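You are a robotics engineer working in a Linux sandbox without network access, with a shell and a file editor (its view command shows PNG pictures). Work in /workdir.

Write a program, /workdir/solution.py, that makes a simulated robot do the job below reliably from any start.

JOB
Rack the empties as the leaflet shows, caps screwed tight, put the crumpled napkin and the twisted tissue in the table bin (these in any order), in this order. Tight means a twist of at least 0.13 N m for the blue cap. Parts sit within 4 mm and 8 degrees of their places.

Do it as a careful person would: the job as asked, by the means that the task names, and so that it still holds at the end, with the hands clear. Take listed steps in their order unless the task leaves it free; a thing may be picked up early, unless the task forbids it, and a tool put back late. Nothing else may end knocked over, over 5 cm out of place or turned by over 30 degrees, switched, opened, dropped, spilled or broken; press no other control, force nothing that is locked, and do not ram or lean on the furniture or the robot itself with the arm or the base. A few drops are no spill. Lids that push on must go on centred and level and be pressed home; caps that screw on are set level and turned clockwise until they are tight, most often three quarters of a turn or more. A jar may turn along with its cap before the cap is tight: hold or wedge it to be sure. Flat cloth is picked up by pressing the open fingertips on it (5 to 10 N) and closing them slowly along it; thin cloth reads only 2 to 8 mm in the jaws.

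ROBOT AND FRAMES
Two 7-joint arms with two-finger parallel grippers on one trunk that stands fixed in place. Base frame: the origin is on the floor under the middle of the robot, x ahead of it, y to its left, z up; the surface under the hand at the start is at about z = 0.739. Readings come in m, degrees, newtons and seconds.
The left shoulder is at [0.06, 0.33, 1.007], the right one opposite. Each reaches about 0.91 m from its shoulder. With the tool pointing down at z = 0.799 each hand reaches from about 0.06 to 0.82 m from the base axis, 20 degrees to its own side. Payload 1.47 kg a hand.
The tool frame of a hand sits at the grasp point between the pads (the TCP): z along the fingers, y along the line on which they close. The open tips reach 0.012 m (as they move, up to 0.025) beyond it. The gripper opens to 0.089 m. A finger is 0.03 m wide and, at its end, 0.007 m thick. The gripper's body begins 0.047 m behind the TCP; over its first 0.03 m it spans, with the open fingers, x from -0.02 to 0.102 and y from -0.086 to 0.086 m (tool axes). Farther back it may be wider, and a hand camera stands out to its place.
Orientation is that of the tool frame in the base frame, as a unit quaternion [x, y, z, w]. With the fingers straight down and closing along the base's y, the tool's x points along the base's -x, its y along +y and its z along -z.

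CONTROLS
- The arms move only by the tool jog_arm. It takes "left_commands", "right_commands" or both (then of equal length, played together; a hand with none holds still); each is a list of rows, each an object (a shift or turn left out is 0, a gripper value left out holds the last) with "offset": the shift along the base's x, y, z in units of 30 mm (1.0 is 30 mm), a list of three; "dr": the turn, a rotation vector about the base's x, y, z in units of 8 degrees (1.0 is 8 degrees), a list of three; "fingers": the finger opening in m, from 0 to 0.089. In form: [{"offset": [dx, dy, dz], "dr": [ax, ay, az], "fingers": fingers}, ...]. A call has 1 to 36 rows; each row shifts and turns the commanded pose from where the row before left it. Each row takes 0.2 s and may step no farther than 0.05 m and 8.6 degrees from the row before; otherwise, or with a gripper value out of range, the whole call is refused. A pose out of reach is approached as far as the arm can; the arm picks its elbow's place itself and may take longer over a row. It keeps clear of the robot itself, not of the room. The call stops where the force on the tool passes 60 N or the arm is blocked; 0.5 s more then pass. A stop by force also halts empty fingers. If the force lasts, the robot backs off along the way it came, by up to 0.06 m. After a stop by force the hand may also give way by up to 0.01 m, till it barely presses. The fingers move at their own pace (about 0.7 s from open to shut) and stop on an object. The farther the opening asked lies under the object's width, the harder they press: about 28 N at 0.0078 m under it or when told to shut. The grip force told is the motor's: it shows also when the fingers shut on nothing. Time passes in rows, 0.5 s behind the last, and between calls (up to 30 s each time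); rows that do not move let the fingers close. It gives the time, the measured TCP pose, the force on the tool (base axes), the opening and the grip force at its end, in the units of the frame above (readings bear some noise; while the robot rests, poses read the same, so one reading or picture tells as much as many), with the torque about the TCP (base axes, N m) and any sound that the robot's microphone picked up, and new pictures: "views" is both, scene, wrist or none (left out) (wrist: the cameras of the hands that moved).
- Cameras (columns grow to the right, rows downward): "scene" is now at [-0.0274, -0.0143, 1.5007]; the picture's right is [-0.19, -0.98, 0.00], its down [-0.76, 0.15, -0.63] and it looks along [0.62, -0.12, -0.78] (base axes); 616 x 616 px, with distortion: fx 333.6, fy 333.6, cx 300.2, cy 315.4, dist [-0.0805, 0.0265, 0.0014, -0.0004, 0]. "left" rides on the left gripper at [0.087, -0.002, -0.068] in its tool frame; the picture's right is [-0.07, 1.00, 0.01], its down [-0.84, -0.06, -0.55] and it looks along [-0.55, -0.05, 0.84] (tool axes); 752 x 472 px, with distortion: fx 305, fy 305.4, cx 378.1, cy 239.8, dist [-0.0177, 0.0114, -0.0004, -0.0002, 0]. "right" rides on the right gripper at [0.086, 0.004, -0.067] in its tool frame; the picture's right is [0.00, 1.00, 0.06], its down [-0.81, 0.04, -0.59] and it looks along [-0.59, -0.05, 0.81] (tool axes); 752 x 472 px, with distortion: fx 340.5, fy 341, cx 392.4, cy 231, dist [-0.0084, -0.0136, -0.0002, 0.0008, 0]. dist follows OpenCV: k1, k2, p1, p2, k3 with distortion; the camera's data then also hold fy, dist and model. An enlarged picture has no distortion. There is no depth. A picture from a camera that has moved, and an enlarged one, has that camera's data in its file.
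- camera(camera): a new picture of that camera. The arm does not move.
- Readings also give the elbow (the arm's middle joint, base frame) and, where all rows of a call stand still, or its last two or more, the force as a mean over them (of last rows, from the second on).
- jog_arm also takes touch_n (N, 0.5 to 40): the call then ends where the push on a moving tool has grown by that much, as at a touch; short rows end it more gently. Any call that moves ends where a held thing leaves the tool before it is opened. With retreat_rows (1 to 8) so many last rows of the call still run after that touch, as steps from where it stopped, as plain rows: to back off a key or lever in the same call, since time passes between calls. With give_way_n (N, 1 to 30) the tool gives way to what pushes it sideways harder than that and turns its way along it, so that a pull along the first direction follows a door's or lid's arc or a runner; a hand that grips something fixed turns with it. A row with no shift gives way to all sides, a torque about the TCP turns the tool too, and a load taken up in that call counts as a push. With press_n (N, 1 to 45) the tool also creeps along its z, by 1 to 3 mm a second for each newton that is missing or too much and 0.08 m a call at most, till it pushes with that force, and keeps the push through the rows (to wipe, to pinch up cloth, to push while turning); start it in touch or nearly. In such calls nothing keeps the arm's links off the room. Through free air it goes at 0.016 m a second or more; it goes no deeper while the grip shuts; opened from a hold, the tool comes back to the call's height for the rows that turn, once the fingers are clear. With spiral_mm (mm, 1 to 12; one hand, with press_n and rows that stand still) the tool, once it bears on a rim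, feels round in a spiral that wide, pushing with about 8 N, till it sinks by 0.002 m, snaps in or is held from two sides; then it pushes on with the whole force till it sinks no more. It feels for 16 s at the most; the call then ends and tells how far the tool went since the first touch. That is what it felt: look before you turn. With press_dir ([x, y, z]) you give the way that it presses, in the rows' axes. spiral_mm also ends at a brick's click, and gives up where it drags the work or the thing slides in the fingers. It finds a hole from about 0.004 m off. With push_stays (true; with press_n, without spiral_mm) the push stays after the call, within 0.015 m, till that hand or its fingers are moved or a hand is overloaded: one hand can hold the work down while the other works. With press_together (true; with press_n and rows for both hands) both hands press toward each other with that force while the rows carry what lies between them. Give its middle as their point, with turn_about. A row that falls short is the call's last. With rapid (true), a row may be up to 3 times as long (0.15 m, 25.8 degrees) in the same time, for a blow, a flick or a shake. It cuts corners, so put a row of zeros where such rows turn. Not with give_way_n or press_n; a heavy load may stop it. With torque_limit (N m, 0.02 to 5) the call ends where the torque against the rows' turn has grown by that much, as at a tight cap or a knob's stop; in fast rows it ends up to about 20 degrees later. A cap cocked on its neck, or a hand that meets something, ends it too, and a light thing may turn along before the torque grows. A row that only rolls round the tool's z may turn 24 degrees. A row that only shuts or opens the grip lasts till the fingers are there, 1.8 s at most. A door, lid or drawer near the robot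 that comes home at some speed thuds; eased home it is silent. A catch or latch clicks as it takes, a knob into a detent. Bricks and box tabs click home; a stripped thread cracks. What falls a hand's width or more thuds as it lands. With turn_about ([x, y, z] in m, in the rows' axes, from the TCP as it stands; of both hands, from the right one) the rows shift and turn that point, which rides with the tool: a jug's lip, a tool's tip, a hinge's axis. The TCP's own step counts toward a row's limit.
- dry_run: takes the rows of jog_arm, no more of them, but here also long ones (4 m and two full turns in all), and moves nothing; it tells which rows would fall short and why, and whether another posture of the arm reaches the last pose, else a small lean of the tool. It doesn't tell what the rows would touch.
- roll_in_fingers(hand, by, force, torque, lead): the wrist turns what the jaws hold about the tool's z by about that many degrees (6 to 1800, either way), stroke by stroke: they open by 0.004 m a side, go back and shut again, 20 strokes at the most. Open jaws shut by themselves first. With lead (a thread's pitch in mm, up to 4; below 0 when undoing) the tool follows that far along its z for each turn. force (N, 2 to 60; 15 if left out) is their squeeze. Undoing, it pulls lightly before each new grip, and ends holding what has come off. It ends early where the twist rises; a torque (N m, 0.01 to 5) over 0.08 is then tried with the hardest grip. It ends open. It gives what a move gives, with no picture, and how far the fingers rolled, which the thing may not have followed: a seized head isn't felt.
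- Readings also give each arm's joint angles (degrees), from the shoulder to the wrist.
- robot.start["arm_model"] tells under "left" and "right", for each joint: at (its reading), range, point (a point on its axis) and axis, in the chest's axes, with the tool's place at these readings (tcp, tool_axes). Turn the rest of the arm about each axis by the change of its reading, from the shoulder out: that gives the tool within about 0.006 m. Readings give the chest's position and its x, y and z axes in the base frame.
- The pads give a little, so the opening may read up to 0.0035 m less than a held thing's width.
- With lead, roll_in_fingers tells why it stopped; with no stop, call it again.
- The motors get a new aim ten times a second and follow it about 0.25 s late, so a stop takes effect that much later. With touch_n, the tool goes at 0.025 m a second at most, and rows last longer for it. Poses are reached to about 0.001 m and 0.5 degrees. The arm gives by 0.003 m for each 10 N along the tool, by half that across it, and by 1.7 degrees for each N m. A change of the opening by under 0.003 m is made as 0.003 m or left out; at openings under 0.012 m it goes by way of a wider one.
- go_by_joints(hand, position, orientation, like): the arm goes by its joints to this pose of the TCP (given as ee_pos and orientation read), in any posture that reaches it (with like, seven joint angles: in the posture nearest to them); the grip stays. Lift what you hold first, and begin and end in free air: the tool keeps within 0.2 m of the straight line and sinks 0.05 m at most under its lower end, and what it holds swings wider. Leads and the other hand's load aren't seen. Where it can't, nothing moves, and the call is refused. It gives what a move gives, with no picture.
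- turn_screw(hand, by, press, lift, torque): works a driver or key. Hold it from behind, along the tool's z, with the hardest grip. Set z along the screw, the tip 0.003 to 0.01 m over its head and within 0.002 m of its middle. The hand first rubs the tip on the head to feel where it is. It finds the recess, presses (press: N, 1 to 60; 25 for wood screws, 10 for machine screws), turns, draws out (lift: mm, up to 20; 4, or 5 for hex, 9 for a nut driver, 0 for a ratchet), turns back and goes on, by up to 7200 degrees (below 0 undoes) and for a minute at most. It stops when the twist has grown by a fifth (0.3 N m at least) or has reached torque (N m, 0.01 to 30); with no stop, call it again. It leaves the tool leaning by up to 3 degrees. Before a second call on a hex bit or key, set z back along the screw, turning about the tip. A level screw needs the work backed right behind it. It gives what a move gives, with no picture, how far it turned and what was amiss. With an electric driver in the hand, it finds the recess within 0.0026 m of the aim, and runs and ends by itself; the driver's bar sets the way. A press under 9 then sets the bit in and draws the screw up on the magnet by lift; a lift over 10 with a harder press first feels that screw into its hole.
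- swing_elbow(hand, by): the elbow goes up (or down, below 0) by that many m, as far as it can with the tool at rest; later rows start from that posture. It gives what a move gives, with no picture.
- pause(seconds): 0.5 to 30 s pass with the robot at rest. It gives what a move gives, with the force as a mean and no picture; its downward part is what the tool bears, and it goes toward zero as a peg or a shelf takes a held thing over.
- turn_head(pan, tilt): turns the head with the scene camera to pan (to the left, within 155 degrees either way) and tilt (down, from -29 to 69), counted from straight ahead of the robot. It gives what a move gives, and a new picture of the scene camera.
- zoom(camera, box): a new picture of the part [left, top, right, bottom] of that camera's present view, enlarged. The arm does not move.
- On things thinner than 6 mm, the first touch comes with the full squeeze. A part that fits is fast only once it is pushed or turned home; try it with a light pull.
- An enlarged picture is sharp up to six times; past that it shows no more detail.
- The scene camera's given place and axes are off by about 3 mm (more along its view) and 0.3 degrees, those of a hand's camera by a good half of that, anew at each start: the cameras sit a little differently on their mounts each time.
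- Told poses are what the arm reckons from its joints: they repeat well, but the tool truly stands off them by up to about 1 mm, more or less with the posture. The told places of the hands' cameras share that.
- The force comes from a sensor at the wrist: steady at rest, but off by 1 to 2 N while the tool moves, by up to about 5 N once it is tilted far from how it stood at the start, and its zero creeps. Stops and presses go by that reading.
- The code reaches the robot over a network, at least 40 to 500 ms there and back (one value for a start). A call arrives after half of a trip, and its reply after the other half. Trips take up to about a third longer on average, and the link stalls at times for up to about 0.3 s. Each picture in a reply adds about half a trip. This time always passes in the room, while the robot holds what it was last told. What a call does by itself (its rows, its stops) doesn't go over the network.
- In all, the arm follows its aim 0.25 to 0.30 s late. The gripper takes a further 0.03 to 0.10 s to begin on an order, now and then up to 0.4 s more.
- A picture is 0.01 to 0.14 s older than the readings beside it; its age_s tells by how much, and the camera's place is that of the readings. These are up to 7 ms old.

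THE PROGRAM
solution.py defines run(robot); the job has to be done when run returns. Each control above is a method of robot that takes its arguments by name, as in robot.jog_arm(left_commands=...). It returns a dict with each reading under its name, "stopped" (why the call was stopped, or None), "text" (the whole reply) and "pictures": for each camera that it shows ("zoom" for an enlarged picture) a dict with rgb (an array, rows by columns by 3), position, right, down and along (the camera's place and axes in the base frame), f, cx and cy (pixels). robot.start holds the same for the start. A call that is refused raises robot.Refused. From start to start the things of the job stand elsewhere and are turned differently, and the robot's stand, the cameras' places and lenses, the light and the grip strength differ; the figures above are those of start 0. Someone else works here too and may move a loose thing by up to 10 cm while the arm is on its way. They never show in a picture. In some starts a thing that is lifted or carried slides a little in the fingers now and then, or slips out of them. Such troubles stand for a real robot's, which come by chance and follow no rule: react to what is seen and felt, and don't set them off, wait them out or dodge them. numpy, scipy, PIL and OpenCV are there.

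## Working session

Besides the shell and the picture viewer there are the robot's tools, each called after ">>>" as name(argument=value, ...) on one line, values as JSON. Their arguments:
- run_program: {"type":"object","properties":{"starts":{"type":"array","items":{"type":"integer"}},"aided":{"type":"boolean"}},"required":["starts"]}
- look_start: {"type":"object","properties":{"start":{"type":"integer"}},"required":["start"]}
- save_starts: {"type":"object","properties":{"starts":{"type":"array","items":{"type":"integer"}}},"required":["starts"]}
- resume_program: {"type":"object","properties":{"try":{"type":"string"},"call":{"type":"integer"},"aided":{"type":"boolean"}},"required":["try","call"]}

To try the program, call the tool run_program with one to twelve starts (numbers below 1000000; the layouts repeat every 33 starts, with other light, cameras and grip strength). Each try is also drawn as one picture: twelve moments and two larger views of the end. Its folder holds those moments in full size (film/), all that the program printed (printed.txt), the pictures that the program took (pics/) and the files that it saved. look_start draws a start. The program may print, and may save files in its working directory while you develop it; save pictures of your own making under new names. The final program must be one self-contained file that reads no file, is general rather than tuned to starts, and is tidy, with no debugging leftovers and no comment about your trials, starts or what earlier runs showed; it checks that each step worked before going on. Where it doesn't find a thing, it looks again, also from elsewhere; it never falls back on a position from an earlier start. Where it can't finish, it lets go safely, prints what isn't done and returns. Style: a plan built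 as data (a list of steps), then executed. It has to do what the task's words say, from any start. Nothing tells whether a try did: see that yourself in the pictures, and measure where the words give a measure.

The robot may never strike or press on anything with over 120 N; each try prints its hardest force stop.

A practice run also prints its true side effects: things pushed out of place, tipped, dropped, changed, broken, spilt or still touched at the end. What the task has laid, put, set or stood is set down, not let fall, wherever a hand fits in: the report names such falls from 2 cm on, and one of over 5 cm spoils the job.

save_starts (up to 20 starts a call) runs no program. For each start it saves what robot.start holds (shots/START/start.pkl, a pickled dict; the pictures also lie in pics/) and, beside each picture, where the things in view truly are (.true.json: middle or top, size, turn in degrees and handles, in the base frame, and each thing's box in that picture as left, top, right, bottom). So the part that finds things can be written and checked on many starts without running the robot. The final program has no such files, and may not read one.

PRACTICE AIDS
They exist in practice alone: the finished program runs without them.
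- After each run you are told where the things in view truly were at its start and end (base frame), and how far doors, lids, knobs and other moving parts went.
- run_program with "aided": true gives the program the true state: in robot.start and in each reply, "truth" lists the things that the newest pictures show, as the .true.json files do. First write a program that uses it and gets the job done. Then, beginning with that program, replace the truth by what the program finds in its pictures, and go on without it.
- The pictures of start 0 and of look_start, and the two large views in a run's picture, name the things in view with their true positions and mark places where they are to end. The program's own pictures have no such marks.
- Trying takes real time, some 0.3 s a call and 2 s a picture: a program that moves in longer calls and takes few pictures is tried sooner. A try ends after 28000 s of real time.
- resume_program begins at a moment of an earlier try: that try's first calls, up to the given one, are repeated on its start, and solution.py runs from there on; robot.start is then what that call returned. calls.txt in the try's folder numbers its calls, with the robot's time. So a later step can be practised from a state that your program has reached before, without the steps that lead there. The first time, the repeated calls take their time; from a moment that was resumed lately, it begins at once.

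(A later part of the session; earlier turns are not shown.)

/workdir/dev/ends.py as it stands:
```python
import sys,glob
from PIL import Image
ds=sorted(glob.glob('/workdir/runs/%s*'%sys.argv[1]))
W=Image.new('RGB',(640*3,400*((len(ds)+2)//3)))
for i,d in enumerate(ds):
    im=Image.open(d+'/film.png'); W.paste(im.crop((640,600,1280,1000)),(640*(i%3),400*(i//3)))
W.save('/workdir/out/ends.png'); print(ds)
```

View /workdir/out/ends.png

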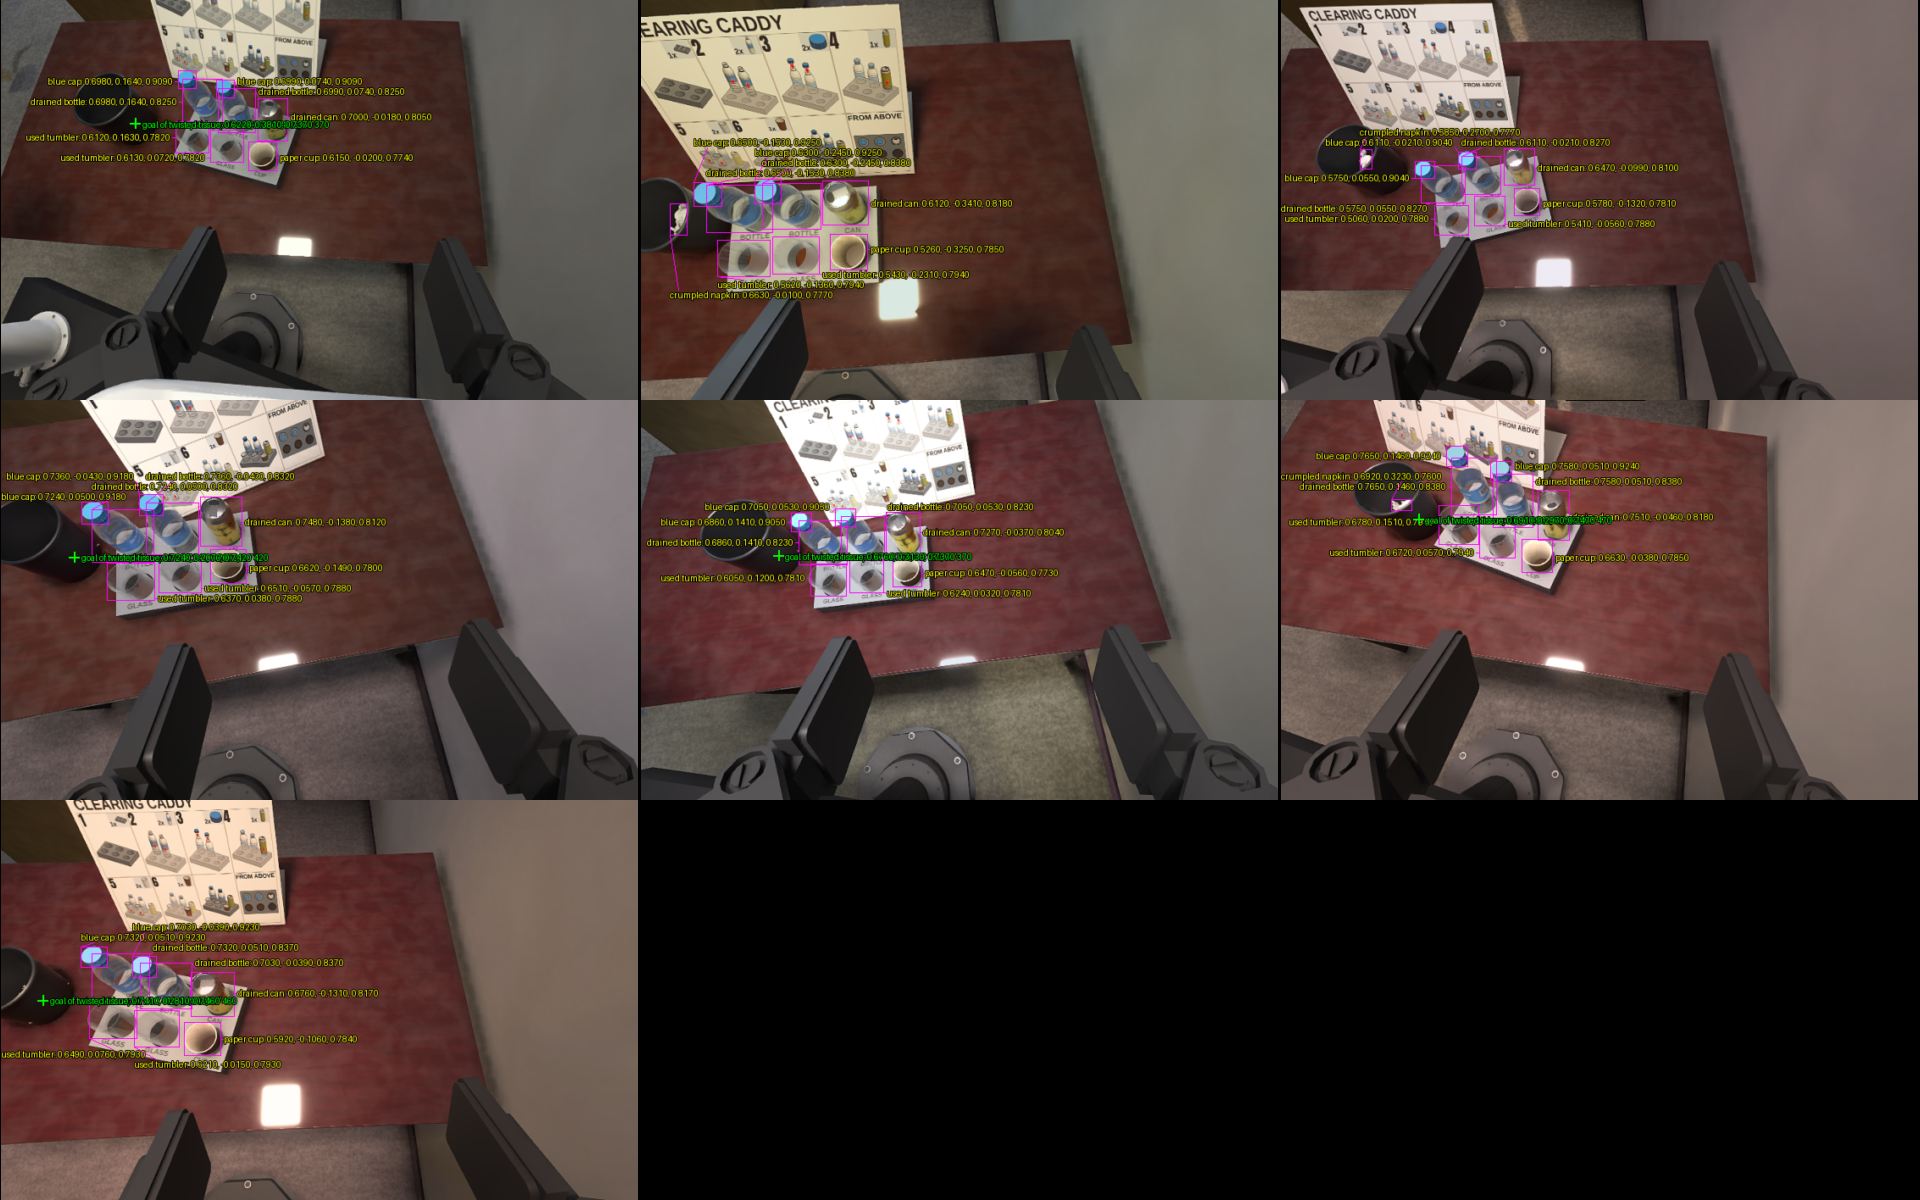

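>>> run_program(starts=[121,124,203,308,441,577,678])

```text
start 121: the program ran to its end; ended at 898 s after 542 calls; force stops 0; side effects: none; picture: runs/079_start121/film.png
truly, at the start (base frame, m): drained bottle middle [0.612, -0.398, 0.822], turned -34.0 degrees; drained bottle middle [0.491, -0.524, 0.758], turned 153.0 degrees; drained can middle [0.677, -0.517, 0.802], turned -121.0 degrees; used tumbler middle [0.489, 0.014, 0.777], turned 20.0 degrees; used tumbler middle [0.605, -0.709, 0.777], turned 110.0 degrees; paper cup middle [0.659, 0.222, 0.769], turned 116.0 degrees; blue cap middle [0.463, -0.17, 0.738], turned -145.0 degrees; blue cap middle [0.476, -0.052, 0.738], turned 37.0 degrees; crumpled napkin middle [0.544, 0.213, 0.744]; twisted tissue middle [0.551, 0.089, 0.742]; clearing caddy middle [0.641, -0.205, 0.752], turned -100.0 degrees
truly, at the end (base frame, m): drained bottle middle [0.705, -0.119, 0.828], turned -26.0 degrees; drained bottle middle [0.689, -0.213, 0.828], turned 177.0 degrees; drained can middle [0.672, -0.309, 0.808], turned -80.0 degrees; used tumbler middle [0.619, -0.103, 0.784], turned 9.0 degrees; used tumbler middle [0.602, -0.198, 0.784], turned 170.0 degrees; paper cup middle [0.585, -0.292, 0.775], turned 84.0 degrees; blue cap middle [0.705, -0.119, 0.915], turned 112.0 degrees; blue cap middle [0.689, -0.213, 0.915], turned -122.0 degrees; crumpled napkin middle [0.853, 0.052, 0.749]
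Done: get bearings
Done: free the hemmed in
Done: rack bottle (back left)
Done: rack bottle (back middle)
Done: screw on cap (back left)
screw on cap (back middle): the cap is not where it was
Done: screw on cap (back middle)
Done: rack can (back right)
Done: rack glass (front left)
Done: rack glass (front middle)
Done: rack cup (front right)
Done: throw away paper
throw away paper: the bin is not where it was
Done: throw away paper
Done: look it over

start 124: the program ran to its end; ended at 802 s after 486 calls; force stops 0; side effects: none; picture: runs/079_start124/film.png
truly, at the start (base frame, m): drained bottle middle [0.753, -0.117, 0.826], turned 72.0 degrees; drained bottle middle [0.638, -0.232, 0.762], turned -166.0 degrees; drained can middle [0.79, -0.216, 0.806], turned -106.0 degrees; used tumbler middle [0.531, 0.02, 0.782], turned -143.0 degrees; used tumbler middle [0.698, -0.413, 0.782], turned 76.0 degrees; paper cup middle [0.465, 0.58, 0.774], turned 86.0 degrees; blue cap middle [0.517, -0.052, 0.744], turned 64.0 degrees; blue cap middle [0.436, 0.178, 0.744], turned -116.0 degrees; crumpled napkin middle [0.441, 0.416, 0.749]; twisted tissue middle [0.494, 0.303, 0.747]; table bin middle [0.601, 0.346, 0.804], turned -57.0 degrees
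truly, at the end (base frame, m): drained bottle middle [0.731, 0.18, 0.832], turned 43.0 degrees; drained bottle middle [0.734, 0.087, 0.832], turned 101.0 degrees; drained can middle [0.738, -0.01, 0.812], turned -87.0 degrees; used tumbler middle [0.645, 0.177, 0.788], turned -153.0 degrees; used tumbler middle [0.647, 0.082, 0.788], turned 126.0 degrees; paper cup middle [0.649, -0.011, 0.78], turned 3.0 degrees; blue cap middle [0.734, 0.087, 0.917], turned -77.0 degrees; blue cap middle [0.731, 0.18, 0.917], turned -152.0 degrees; crumpled napkin middle [0.604, 0.337, 0.757]; table bin top [0.601, 0.346, 0.742], turned -57.0 degrees; twisted tissue middle [0.614, 0.374, 0.752]
Done: get bearings
Done: free the hemmed in
Done: rack bottle (back left)
Done: rack bottle (back middle)
Done: screw on cap (back left)
Done: screw on cap (back middle)
Done: rack can (back right)
Done: rack glass (front left)
Done: rack glass (front middle)
Done: rack cup (front right)
Done: throw away paper
Done: throw away paper
Done: look it over

start 203: the program ran to its end; ended at 861 s after 486 calls; force stops 0; side effects: none; picture: runs/079_start203/film.png
truly, at the start (base frame, m): drained bottle middle [0.751, -0.479, 0.826], turned 50.0 degrees; drained bottle middle [0.439, -0.302, 0.762], turned 163.0 degrees; drained can middle [0.58, -0.347, 0.806], turned -99.0 degrees; used tumbler middle [0.727, 0.261, 0.782], turned 64.0 degrees; used tumbler middle [0.605, -0.426, 0.782], turned 1.0 degrees; paper cup middle [0.61, 0.082, 0.774], turned 154.0 degrees; blue cap middle [0.569, 0.032, 0.744], turned 122.0 degrees; blue cap middle [0.513, -0.017, 0.744], turned 87.0 degrees; crumpled napkin middle [0.629, 0.271, 0.749]; twisted tissue middle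 [0.621, 0.147, 0.747]; clearing caddy middle [0.703, -0.159, 0.757], turned -56.0 degrees; table bin middle [0.834, 0.138, 0.806], turned -3.0 degrees
truly, at the end (base frame, m): drained bottle middle [0.688, -0.054, 0.832], turned 58.0 degrees; drained bottle middle [0.742, -0.132, 0.832], turned 8.0 degrees; drained can middle [0.796, -0.21, 0.812], turned -119.0 degrees; used tumbler middle [0.618, -0.104, 0.788], turned 64.0 degrees; used tumbler middle [0.671, -0.182, 0.788], turned 1.0 degrees; paper cup middle [0.724, -0.26, 0.78], turned 104.0 degrees; blue cap middle [0.742, -0.132, 0.918], turned -50.0 degrees; blue cap middle [0.688, -0.054, 0.918], turned -59.0 degrees; crumpled napkin middle [0.822, 0.118, 0.755]
Done: get bearings
Done: free the hemmed in
Done: rack bottle (back left)
Done: rack bottle (back middle)
Done: screw on cap (back left)
Done: screw on cap (back middle)
Done: rack can (back right)
Done: rack glass (front left)
Done: rack glass (front middle)
Done: rack cup (front right)
Done: throw away paper
Done: throw away paper
Done: look it over

start 308: the program ran to its end; ended at 947 s after 570 calls; force stops 0; side effects: none; picture: runs/079_start308/film.png
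truly, at the start (base frame, m): drained bottle middle [0.448, 0.297, 0.822], turned 16.0 degrees; drained bottle middle [0.55, -0.315, 0.765], turned 178.0 degrees; drained can middle [0.826, -0.329, 0.804], turned -78.0 degrees; used tumbler middle [0.629, -0.474, 0.782], turned 76.0 degrees; used tumbler middle [0.658, -0.358, 0.782], turned 71.0 degrees; paper cup middle [0.537, 0.183, 0.775], turned -164.0 degrees; blue cap middle [0.491, -0.101, 0.748], turned 14.0 degrees; blue cap middle [0.553, -0.165, 0.748], turned 88.0 degrees; crumpled napkin middle [0.502, 0.394, 0.754]; twisted tissue middle [0.536, 0.274, 0.752]; clearing caddy middle [0.681, -0.031, 0.759], turned -112.0 degrees
truly, at the end (base frame, m): drained bottle middle [0.753, 0.033, 0.828], turned -122.0 degrees; drained bottle middle [0.72, -0.047, 0.828], turned -103.0 degrees; drained can middle [0.69, -0.126, 0.81], turned -61.0 degrees; used tumbler middle [0.647, -0.017, 0.788], turned -154.0 degrees; used tumbler middle [0.68, 0.061, 0.788], turned 92.0 degrees; paper cup middle [0.615, -0.098, 0.78], turned 146.0 degrees; blue cap middle [0.753, 0.033, 0.906], turned 176.0 degrees; blue cap middle [0.72, -0.047, 0.906], turned -51.0 degrees; crumpled napkin middle [0.761, 0.428, 0.761]; twisted tissue middle [0.776, 0.378, 0.757]
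Done: get bearings
Done: free the hemmed in
Done: rack bottle (back left)
Done: rack bottle (back middle)
Done: screw on cap (back left)
screw on cap (back middle): the cap is not where it was
Done: screw on cap (back middle)
Done: rack can (back right)
Done: rack glass (front left)
Done: rack glass (front middle)
Done: rack cup (front right)
Done: throw away paper
Done: throw away paper
Done: look it over

start 441: the program ran to its end; ended at 951 s after 521 calls; force stops 0; side effects: none; picture: runs/079_start441/film.png
truly, at the start (base frame, m): drained bottle middle [0.728, -0.281, 0.837], turned 76.0 degrees; drained bottle middle [0.544, -0.404, 0.771], turned 177.0 degrees; drained can middle [0.624, -0.378, 0.816], turned 68.0 degrees; used tumbler middle [0.739, -0.389, 0.791], turned -125.0 degrees; used tumbler middle [0.645, 0.351, 0.791], turned 180.0 degrees; paper cup middle [0.559, 0.144, 0.783], turned -95.0 degrees; blue cap middle [0.464, -0.153, 0.752], turned -134.0 degrees; blue cap middle [0.453, 0.159, 0.752], turned 34.0 degrees; crumpled napkin middle [0.544, 0.351, 0.757]; twisted tissue middle [0.559, 0.227, 0.755]; clearing caddy middle [0.664, -0.087, 0.766], turned -75.0 degrees; table bin middle [0.709, 0.195, 0.811], turned -113.0 degrees
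truly, at the end (base frame, m): drained bottle middle [0.688, 0.02, 0.843], turned 78.0 degrees; drained bottle middle [0.711, -0.073, 0.843], turned 168.0 degrees; drained can middle [0.736, -0.168, 0.823], turned 107.0 degrees; used tumbler middle [0.601, -0.003, 0.798], turned -54.0 degrees; used tumbler middle [0.625, -0.097, 0.798], turned 150.0 degrees; paper cup middle [0.649, -0.191, 0.789], turned 176.0 degrees; blue cap middle [0.688, 0.02, 0.931], turned -31.0 degrees; blue cap middle [0.711, -0.073, 0.931], turned 109.0 degrees; crumpled napkin middle [0.709, 0.202, 0.765]; table bin top [0.709, 0.195, 0.75], turned -113.0 degrees; twisted tissue middle [0.713, 0.158, 0.761]
Done: get bearings
Done: free the hemmed in
Done: rack bottle (back left)
Done: rack bottle (back middle)
Done: screw on cap (back left)
Done: screw on cap (back middle)
Done: rack can (back right)
Done: rack glass (front left)
Done: rack glass (front middle)
Done: rack cup (front right)
Done: throw away paper
Done: throw away paper
Done: look it over

start 577: the program ran to its end; ended at 745 s after 449 calls; force stops 0; side effects: none; picture: runs/079_start577/film.png
truly, at the start (base frame, m): drained bottle middle [0.689, -0.291, 0.825], turned 62.0 degrees; drained bottle middle [0.476, -0.345, 0.764], turned 174.0 degrees; drained can middle [0.455, -0.178, 0.806], turned 176.0 degrees; used tumbler middle [0.59, -0.21, 0.783], turned 9.0 degrees; used tumbler middle [0.635, -0.371, 0.783], turned -3.0 degrees; paper cup middle [0.615, 0.402, 0.775], turned 30.0 degrees; blue cap middle [0.432, 0.034, 0.746], turned 5.0 degrees; blue cap middle [0.427, 0.196, 0.746], turned -42.0 degrees; crumpled napkin middle [0.44, 0.373, 0.752]; twisted tissue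 middle [0.476, 0.254, 0.75]; table bin middle [0.654, 0.22, 0.803], turned -66.0 degrees; clearing caddy middle [0.637, -0.014, 0.759], turned -100.0 degrees
truly, at the end (base frame, m): drained bottle middle [0.699, 0.068, 0.831], turned 46.0 degrees; drained bottle middle [0.682, -0.021, 0.831], turned -152.0 degrees; drained can middle [0.666, -0.113, 0.812], turned -175.0 degrees; used tumbler middle [0.615, 0.082, 0.789], turned 30.0 degrees; used tumbler middle [0.6, -0.008, 0.789], turned 27.0 degrees; paper cup middle [0.584, -0.097, 0.781], turned -30.0 degrees; blue cap middle [0.699, 0.068, 0.913], turned -127.0 degrees; blue cap middle [0.682, -0.021, 0.913], turned 164.0 degrees; crumpled napkin middle [0.651, 0.22, 0.759]; table bin top [0.654, 0.22, 0.744], turned -66.0 degrees; twisted tissue middle [0.667, 0.237, 0.755]
Done: get bearings
Done: free the hemmed in
Done: rack bottle (back left)
Done: rack bottle (back middle)
Done: screw on cap (back left)
Done: screw on cap (back middle)
Done: rack can (back right)
Done: rack glass (front left)
Done: rack glass (front middle)
Done: rack cup (front right)
Done: throw away paper
Done: throw away paper
Done: look it over

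start 678: the program ran to its end; ended at 940 s after 509 calls; force stops 0; side effects: none; picture: runs/079_start678/film.png
truly, at the start (base frame, m): drained bottle middle [0.626, -0.526, 0.816], turned 10.0 degrees; drained bottle middle [0.546, -0.474, 0.76], turned 173.0 degrees; drained can middle [0.9, 0.19, 0.799], turned 158.0 degrees; used tumbler middle [0.535, -0.196, 0.777], turned 50.0 degrees; used tumbler middle [0.511, 0.004, 0.777], turned 120.0 degrees; paper cup middle [0.685, -0.418, 0.77], turned -82.0 degrees; blue cap middle [0.468, -0.248, 0.743], turned 156.0 degrees; blue cap middle [0.568, -0.109, 0.743], turned -105.0 degrees; crumpled napkin middle [0.644, 0.272, 0.75]; twisted tissue middle [0.637, 0.147, 0.748]; clearing caddy middle [0.708, -0.154, 0.755], turned -106.0 degrees; table bin middle [0.759, 0.075, 0.8], turned -32.0 degrees
truly, at the end (base frame, m): drained bottle middle [0.771, -0.085, 0.822], turned 15.0 degrees; drained bottle middle [0.748, -0.165, 0.822], turned 172.0 degrees; drained can middle [0.725, -0.247, 0.804], turned 98.0 degrees; used tumbler middle [0.676, -0.144, 0.783], turned -32.0 degrees; used tumbler middle [0.699, -0.062, 0.783], turned 108.0 degrees; paper cup middle [0.651, -0.225, 0.776], turned -133.0 degrees; blue cap middle [0.771, -0.085, 0.898], turned -81.0 degrees; blue cap middle [0.748, -0.165, 0.898], turned 40.0 degrees; crumpled napkin middle [0.763, 0.087, 0.757]; twisted tissue middle [0.753, 0.038, 0.752]
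Done: get bearings
Done: free the hemmed in
Done: rack bottle (back left)
Done: rack bottle (back middle)
Done: screw on cap (back left)
Done: screw on cap (back middle)
Done: rack can (back right)
Done: rack glass (front left)
Done: rack glass (front middle)
Done: rack cup (front right)
Done: throw away paper
Done: throw away paper
Done: look it over
```

```bash
cd /workdir; cmp solution.py dev/final_candidate_2.py && cmp solution.py runs/079_start121/solution.py && echo same; python3 dev/ends.py 079; for s in 121 203 308; do echo == $s; ls runs/079_start$s/pics | wc -l; ls runs/079_start$s/pics | tail -45 | tr '\n' ' '; echo; done
```

```text
same
['/workdir/runs/079_start121', '/workdir/runs/079_start124', '/workdir/runs/079_start203', '/workdir/runs/079_start308', '/workdir/runs/079_start441', '/workdir/runs/079_start577', '/workdir/runs/079_start678']
== 121
216
483_left.png 496_left.json 496_left.png 501_left.json 501_left.png 508_left.json 508_left.png 542_scene.json 542_scene.png 543_zoom.json 543_zoom.png 544_zoom.json 544_zoom.png 545_zoom.json 545_zoom.png 546_left.json 546_left.png 547_zoom.json 547_zoom.png 548_right.json 548_right.png 549_zoom.json 549_zoom.png 555_left.json 555_left.png 562_left.json 562_left.png 575_left.json 575_left.png 583_scene.json 583_scene.png 584_zoom.json 584_zoom.png 585_zoom.json 585_zoom.png 586_zoom.json 586_zoom.png 587_left.json 587_left.png 588_zoom.json 588_zoom.png 589_right.json 589_right.png 590_zoom.json 590_zoom.png 
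== 203
176
420_right.png 423_right.json 423_right.png 428_right.json 428_right.png 436_right.json 436_right.png 442_right.json 442_right.png 444_right.json 444_right.png 447_right.json 447_right.png 454_right.json 454_right.png 462_right.json 462_right.png 473_left.json 473_left.png 481_left.json 481_left.png 493_left.json 493_left.png 498_left.json 498_left.png 507_left.json 507_left.png 519_left.json 519_left.png 526_scene.json 526_scene.png 527_zoom.json 527_zoom.png 528_zoom.json 528_zoom.png 529_zoom.json 529_zoom.png 530_left.json 530_left.png 531_zoom.json 531_zoom.png 532_right.json 532_right.png 533_zoom.json 533_zoom.png 
== 308
202
493_right.png 496_right.json 496_right.png 503_right.json 503_right.png 510_right.json 510_right.png 521_left.json 521_left.png 524_left.json 524_left.png 541_left.json 541_left.png 547_left.json 547_left.png 555_left.json 555_left.png 563_left.json 563_left.png 570_left.json 570_left.png 582_left.json 582_left.png 588_left.json 588_left.png 595_left.json 595_left.png 607_left.json 607_left.png 613_scene.json 613_scene.png 614_zoom.json 614_zoom.png 615_zoom.json 615_zoom.png 616_zoom.json 616_zoom.png 617_left.json 617_left.png 618_zoom.json 618_zoom.png 619_right.json 619_right.png 620_zoom.json 620_zoom.png 
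```

View /workdir/out/ends.png

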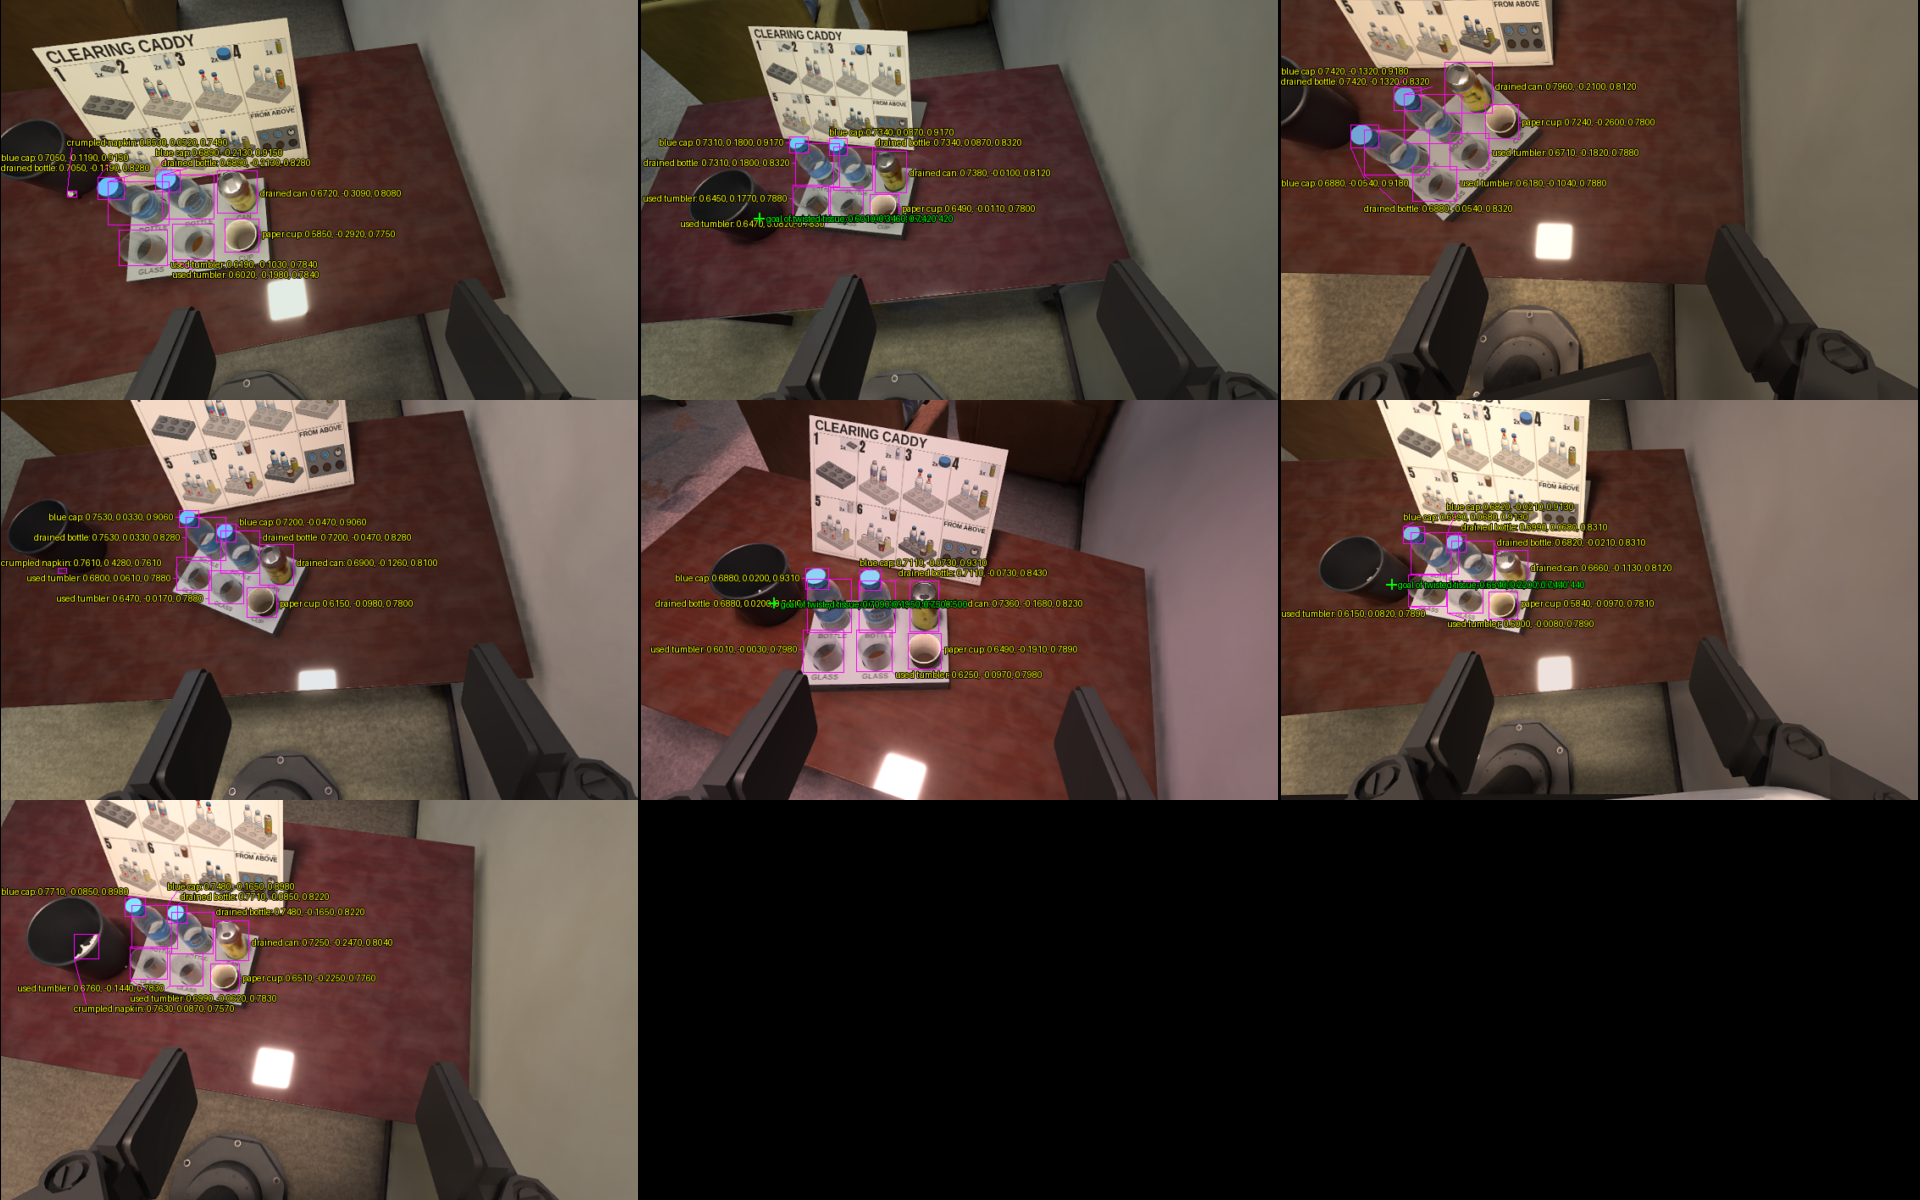

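```bash
cd /workdir; python3 - <<'E'
from PIL import Image, ImageDraw
L=[('121','508_left'),('121','555_left'),('121','562_left'),('121','575_left'),('121','588_zoom'),('121','585_zoom'),('203','507_left'),('203','519_left'),('308','607_left')]
W=Image.new('RGB',(640*3,402*3))
for i,(s,n) in enumerate(L):
    im=Image.open(f'runs/079_start{s}/pics/{n}.png').convert('RGB'); im.thumbnail((640,402)); ImageDraw.Draw(im).text((5,5),s+' '+n,fill=(255,255,0))
    W.paste(im,(640*(i%3),402*(i//3)))
W.save('out/a.png')
E
```

```text
(no output)
```

View /workdir/out/a.png

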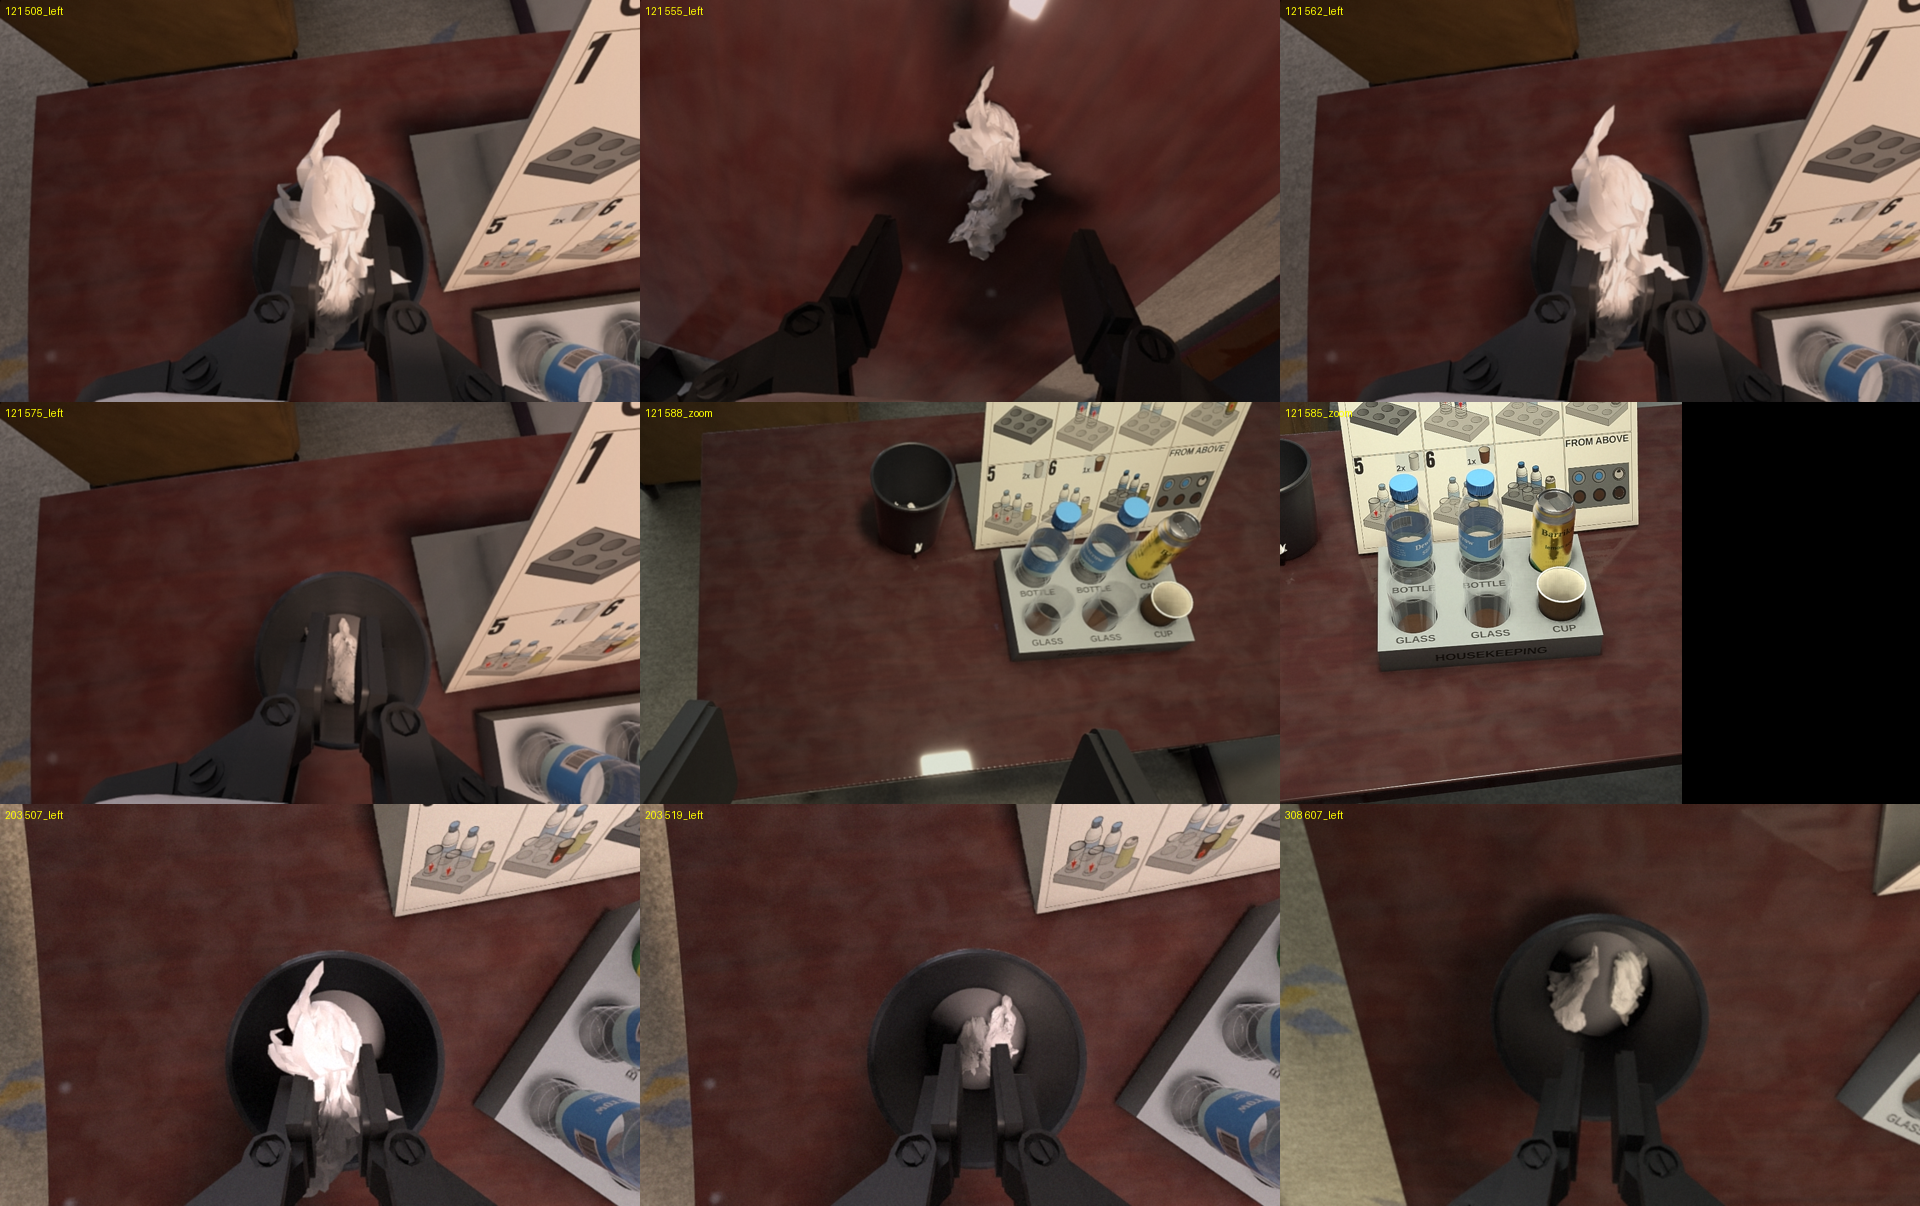

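```bash
cd /workdir; sed -n 180,275p src/50_job.py
```

```text
                    print(setback)
            print("Not done:", "; ".join(map(str, left)))

    # The steps of the plan

    def get_bearings(self, _):
        """Find the table and all that is on it, its exact level, and how the cameras sit."""
        if not self.world.caddy:
            self.raise_hands()
            self.world.table = find_table(self.look("scene"), ROUGH_LEVEL)
            self.survey()
        if self.world.missing() or not self.world.bin:
            raise Setback("not all things are to be seen")
        self.touch_table()
        self.true_up_cameras()
        self.survey()

    def free_the_hemmed_in(self, _):
        """Set aside what the hands could no longer get at once the caddy has filled."""
        for index, step in enumerate(PLAN):
            later = replace(self.world, loose=[], done=PLAN[:index])
            for thing in list(self.world.loose):
                if thing.kind.name == step.thing and not any(picks(later, thing)):
                    if transfer := relay(self.world, thing):
                        self.set_aside(self.take(transfer), transfer.landing)

    def rack(self, step):
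        """Stand a thing in its hole."""
        if self.is_there(step):
            return
        arm = self.fetch(step)
        self.bring_home(arm, landing_of(self.world, step), partial(self.find_hole, step))
        arm.let_go()
        arm.back_out()
        if not self.sits(step, self.look(arm.side)):
            raise Setback("it does not sit in its hole")

    def screw_on(self, step):
        """Set a cap level on its bottle and turn it tight."""
        if self.is_there(step):
            arm = self.regrip_cap(step)
            self.tighten(arm)
        else:
            arm = self.fetch(step)
            if is_mouth_up(self.check_load(arm), arm.held):
                self.turn_over(arm)
                raise Setback("the cap lay mouth up")
            self.bring_home(arm, landing_of(self.world, step), partial(self.find_neck, step))
            yaw = arm.pose[3]
            if self.tighten(arm) < 150:
                arm.twist(arm.held.foot, arm.pose[3] - yaw - 5, 2.0, 4 * CAP_TORQUE)
                raise Setback("the cap jammed before it had run down its thread")
        arm.let_go()
        arm.back_out()
        if not self.sits(step, self.look(arm.side)):
            raise Setback("the cap is not on its bottle")

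    def throw_away(self, step):
        """Lower a paper into the bin and let it go there."""
        if self.world.missing()["paper"] and self.world.setbacks > 1 and self.brought is step:
            print("The paper has left the hand, and is no longer on the table")
            return
        arm, world, self.brought = self.fetch(step), self.world, step
        for _ in range(2):
            landing = landing_of(world, step)
            pose = self.hover(arm, landing)
            self.spot(arm, world.bin, 0.012)
            if gap(world.bin.foot, landing.foot) < 0.002:
                break
        arm.way_out = arm.grasp.release, arm.pose[2]
        if arm.feel_down(pose, 4.0, 0.005) > 0.02:
            raise Setback("the hand met something above the bin")
        grasp = arm.grasp
        arm.let_go()
        arm.check_rid_of(grasp)
        arm.way_out = PAPER_PINCH, arm.way_out[1]
        arm.back_out()
        self.spot(arm, world.bin, 0.012)

    def look_it_over(self, _):
        """With the hands clear, see that all is in the caddy and that no paper has missed the bin."""
        views, world = self.survey(), self.world
        for thing in world.in_caddy():
            for view in views:
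                view.cover_before(thing, world.bodies())
            share, seen = edge_share(views, thing, 0.002)
            if seen > 0.7 and share < thing.kind.distinct - 0.08:
                raise Setback(f"a {thing.kind.name} is not in its place")
        if stray := search(views, world, "paper"):
            world.loose.append(stray)
        if any(thing.kind.name == "paper" for thing in world.loose):
            self.throw_away(Step("throw_away", "paper"))
            raise Setback("a paper was still on the table")

    # Taking things
```

```bash
cd /workdir; sed -n 1,180p src/50_job.py
```

```text
# ---------------------------------------------------------------------------------------------
# Looking and getting about
# ---------------------------------------------------------------------------------------------

class Surveyor:
    """The robot as it looks over the table and moves its arms above it."""
    STRIPS = {"scene": ((-1, -0.3), (-0.35, 0.35), (0.3, 1)), "left": ((-0.25, 0.9),), "right": ((-0.9, 0.25),)}

    def __init__(self, robot):
        self.link = Link(robot)
        self.arms = {side: Arm(self.link, side) for side in SIDES}
        self.cameras = {name: Camera(np.array([3, 3, 5, 5, 5, 5]) * (0.001 if name == "scene" else 0.0006))
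                        for name in self.STRIPS}
        self.world = World(None)

    def look(self, camera, box=None):
        if box:
            picture = self.link.call("zoom", camera=camera, box=box)["pictures"]["zoom"]
        else:
            picture = self.link.call("camera", camera=camera)["pictures"][camera]
        return View(self.cameras[camera], picture, [part for arm in self.arms.values() for part in arm.parts(camera)])

    def steer(self, arm, pose):
        """Take an arm to a pose by a clear route."""
        if not arm.is_at(pose, 0.008):
            corners = Space(self.world, arm.side).route(arm.pose, pose, arm.opening, arm.load)
            if corners is None:
                raise Setback(f"there is no clear way for the {arm.side} arm")
            arm.travel(corners)

    def park(self, but=None):
        """Take the arms to their lookouts, the lower one first."""
        for arm in sorted(self.arms.values(), key=lambda arm: arm.pose[2]):
            if arm is not but:
                self.steer(arm, lookout(self.world.table, arm.side))

    def go(self, arm, pose, opening=None):
        """Take an arm to a pose with the other one out of the way; an empty hand arrives with this opening."""
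        self.park(but=arm)
        if opening:
            arm.grip(min(opening, arm.opening))
        self.steer(arm, pose)
        if opening:
            arm.grip(opening)

    def raise_hands(self):
        """Lift both hands out of the head's view, well above anything that may stand on a table."""
        for side, arm in self.arms.items():
            y = 0.3 if side == "left" else -0.3
            for pose in (raised(arm.pose, max(1.14 - arm.pose[2], 0)), [0.4, y, 1.18, 0, 0], [0.4, y, 1.3, 0, 45]):
                arm.move(np.array(pose, float))

    def look_from(self, side, pose):
        """A picture by a hand's camera from a pose, or from as near to it as the arm gets."""
        with suppress(Setback):
            self.go(self.arms[side], pose, WIDE_OPEN)
        return self.look(side)

    def look_round(self):
        """Pictures of the table from above, part by part."""
        views, table = [], self.world.table
        for side, wides in (("left", (0.65, 0.2)), ("right", (-0.6, -0.2))):
            for wide, deep in product(wides, (-0.6, 0.0)):
                poses = Space(self.world, side).viewpoints(table.point(deep, wide), 0.47)
                poses = poses[(poses[:, 2] > table.centre[2] + 0.31) & (np.abs(posture(side, poses)[1]) < 15)]
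                if len(poses):
                    views.append(self.look_from(side, poses[np.argmin(np.abs(poses[:, 4] - 30))]))
        return views

    def survey(self, thorough=False):
        """Look over the table and bring what is known of it up to date; returns the pictures."""
        wholes, views, table = [], self.look_round() if thorough else [], self.world.table
        self.park()
        for arm in self.arms.values():
            arm.grip(WIDE_OPEN)
        for camera, strips in self.STRIPS.items():
            wholes.append(self.look(camera))
            for strip in strips:
                corners = table.point([-1, -1, 0.6, 0.6], strip * 2)
                views.append(self.look(camera, wholes[-1].box_round(np.vstack([corners, corners[2:] + 0.12 * UP]))))
        locate_fixtures(self.world, wholes, views + wholes[1:])
        take_stock(self.world, views + wholes[1:])
        return views + wholes[1:]

    def touch_table(self):
        """Find the table's level by a light touch on a free spot."""
        for spot, arm in product(free_spots(self.world, self.world.caddy.place, self.world.caddy.place),
                                 self.arms.values()):
            poses = np.array([[*(spot + fingertip(0.02) * UP), yaw, 0] for yaw in ALL_ROUND])
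            pose, _ = Space(self.world, arm.side).best_pose(poses, 0.02, 0.10, least=0.012)
            if pose is not None:
                self.go(arm, raised(pose, 0.10), 0.02)
                arm.way_out = 0.02, arm.pose[2]
                arm.feel_down(raised(pose, 0.012), 4.0, 0.005)
                above = arm.feel_down(raised(pose, -0.012), 3.0, 0.001) - 0.012
                arm.back_out()
                if abs(above) < 0.010:
                    self.world.table.centre[2] = self.world.caddy.place[2] = spot[2] + above
                    return
        raise Setback("the table was not felt where it is seen")

    def true_up_cameras(self):
        """Learn how the cameras sit on their mounts, from the caddy as seen from several sides."""
        caddy, views = self.world.caddy, []
        for side in SIDES:
            poses = Space(self.world, side).viewpoints(caddy.point([0, 0, Caddy.TOP]), 0.28)
            for roll in (-90, 0, 90) if len(poses) else ():
                pose = poses[np.argmin(np.abs(posture(side, poses)[1] - roll) + np.abs(poses[:, 4] - 30 * (roll == 0)))]
                views.append(self.look_from(side, pose))
        self.park()
        views.append(self.look("scene", self.look("scene").box_round(caddy.point(caddy.face(0.03)))))
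        for view in views:
            view.cover([body for body in self.world.bodies() if isinstance(body, Thing)])
        self.world.caddy = align_cameras(views, caddy, [0.01, 0.01, 0.0003, 3, 0.03], (0.008, *FINE, 0.001))


# ---------------------------------------------------------------------------------------------
# Doing the job
# ---------------------------------------------------------------------------------------------

ATTEMPTS = 7
CAP_TORQUE = 0.22       # N m, well over the twist that counts as tight
# Where to try next when a load has met a rim, in millimetres toward the camera's side and across.
NUDGES = ((0, 0), (-2, 0), (2, 0), (-1, 1.7), (-1, -1.7), (1, 1.7), (1, -1.7), (-4, 0), (4, 0),
          (-3, 1.7), (-3, -1.7), (3, 1.7), (3, -1.7), (0, 3.5), (0, -3.5))


class Job(Surveyor):
    brought = None      # the last step whose thing has been brought to its place

    def carry_out(self, step):
        """Do a step, taking stock anew after each setback; returns whether it is done."""
        for attempt in range(ATTEMPTS):
            self.world.setbacks = attempt
            try:
                if attempt:
                    self.free_hands()
                    self.look_again(attempt)
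                getattr(self, step.action)(step)
            except Setback as setback:
                print(f"{step}: {setback}")
            else:
                self.world.done.append(step)
                return True
        return False

    def look_again(self, attempt):
        """Take stock anew, every other time from elsewhere."""
        if self.world.caddy:
            self.survey(thorough=attempt % 2 == 0)
        else:
            self.link.call("turn_head", pan=8.0 * (attempt - 1) * (-1) ** attempt, tilt=50.0)

    def free_hands(self):
        """Back out from among the things, and set down what a hand still holds."""
        for arm in self.arms.values():
            arm.grasp = arm.grasp if arm.holds() else None
            arm.back_out()
            if arm.grasp:
                self.check_load(arm)
                self.set_aside(arm, nearest_landing(self.world, arm.side, arm.grasp, arm.held))

    def put_down_here(self):
        """Lower what a hand still holds till it touches, and let go."""
        for arm in self.arms.values():
            if arm.grasp:
                arm.way_out = arm.grasp.release, arm.pose[2]
                lowest = arm.held.skin()[:, 2].min()
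                arm.feel_down(raised(arm.pose, self.world.level - lowest), 3.0, 0.003)
                arm.let_go()
                arm.back_out()

    def wind_up(self):
        """If the job is not finished, let go safely and tell what is left."""
        if left := [step for step in PLAN if step not in self.world.done]:
            for tidy_up in (self.free_hands, self.put_down_here, self.park) if self.world.caddy else ():
                try:
                    tidy_up()
                except Setback as setback:
                    print(setback)
```

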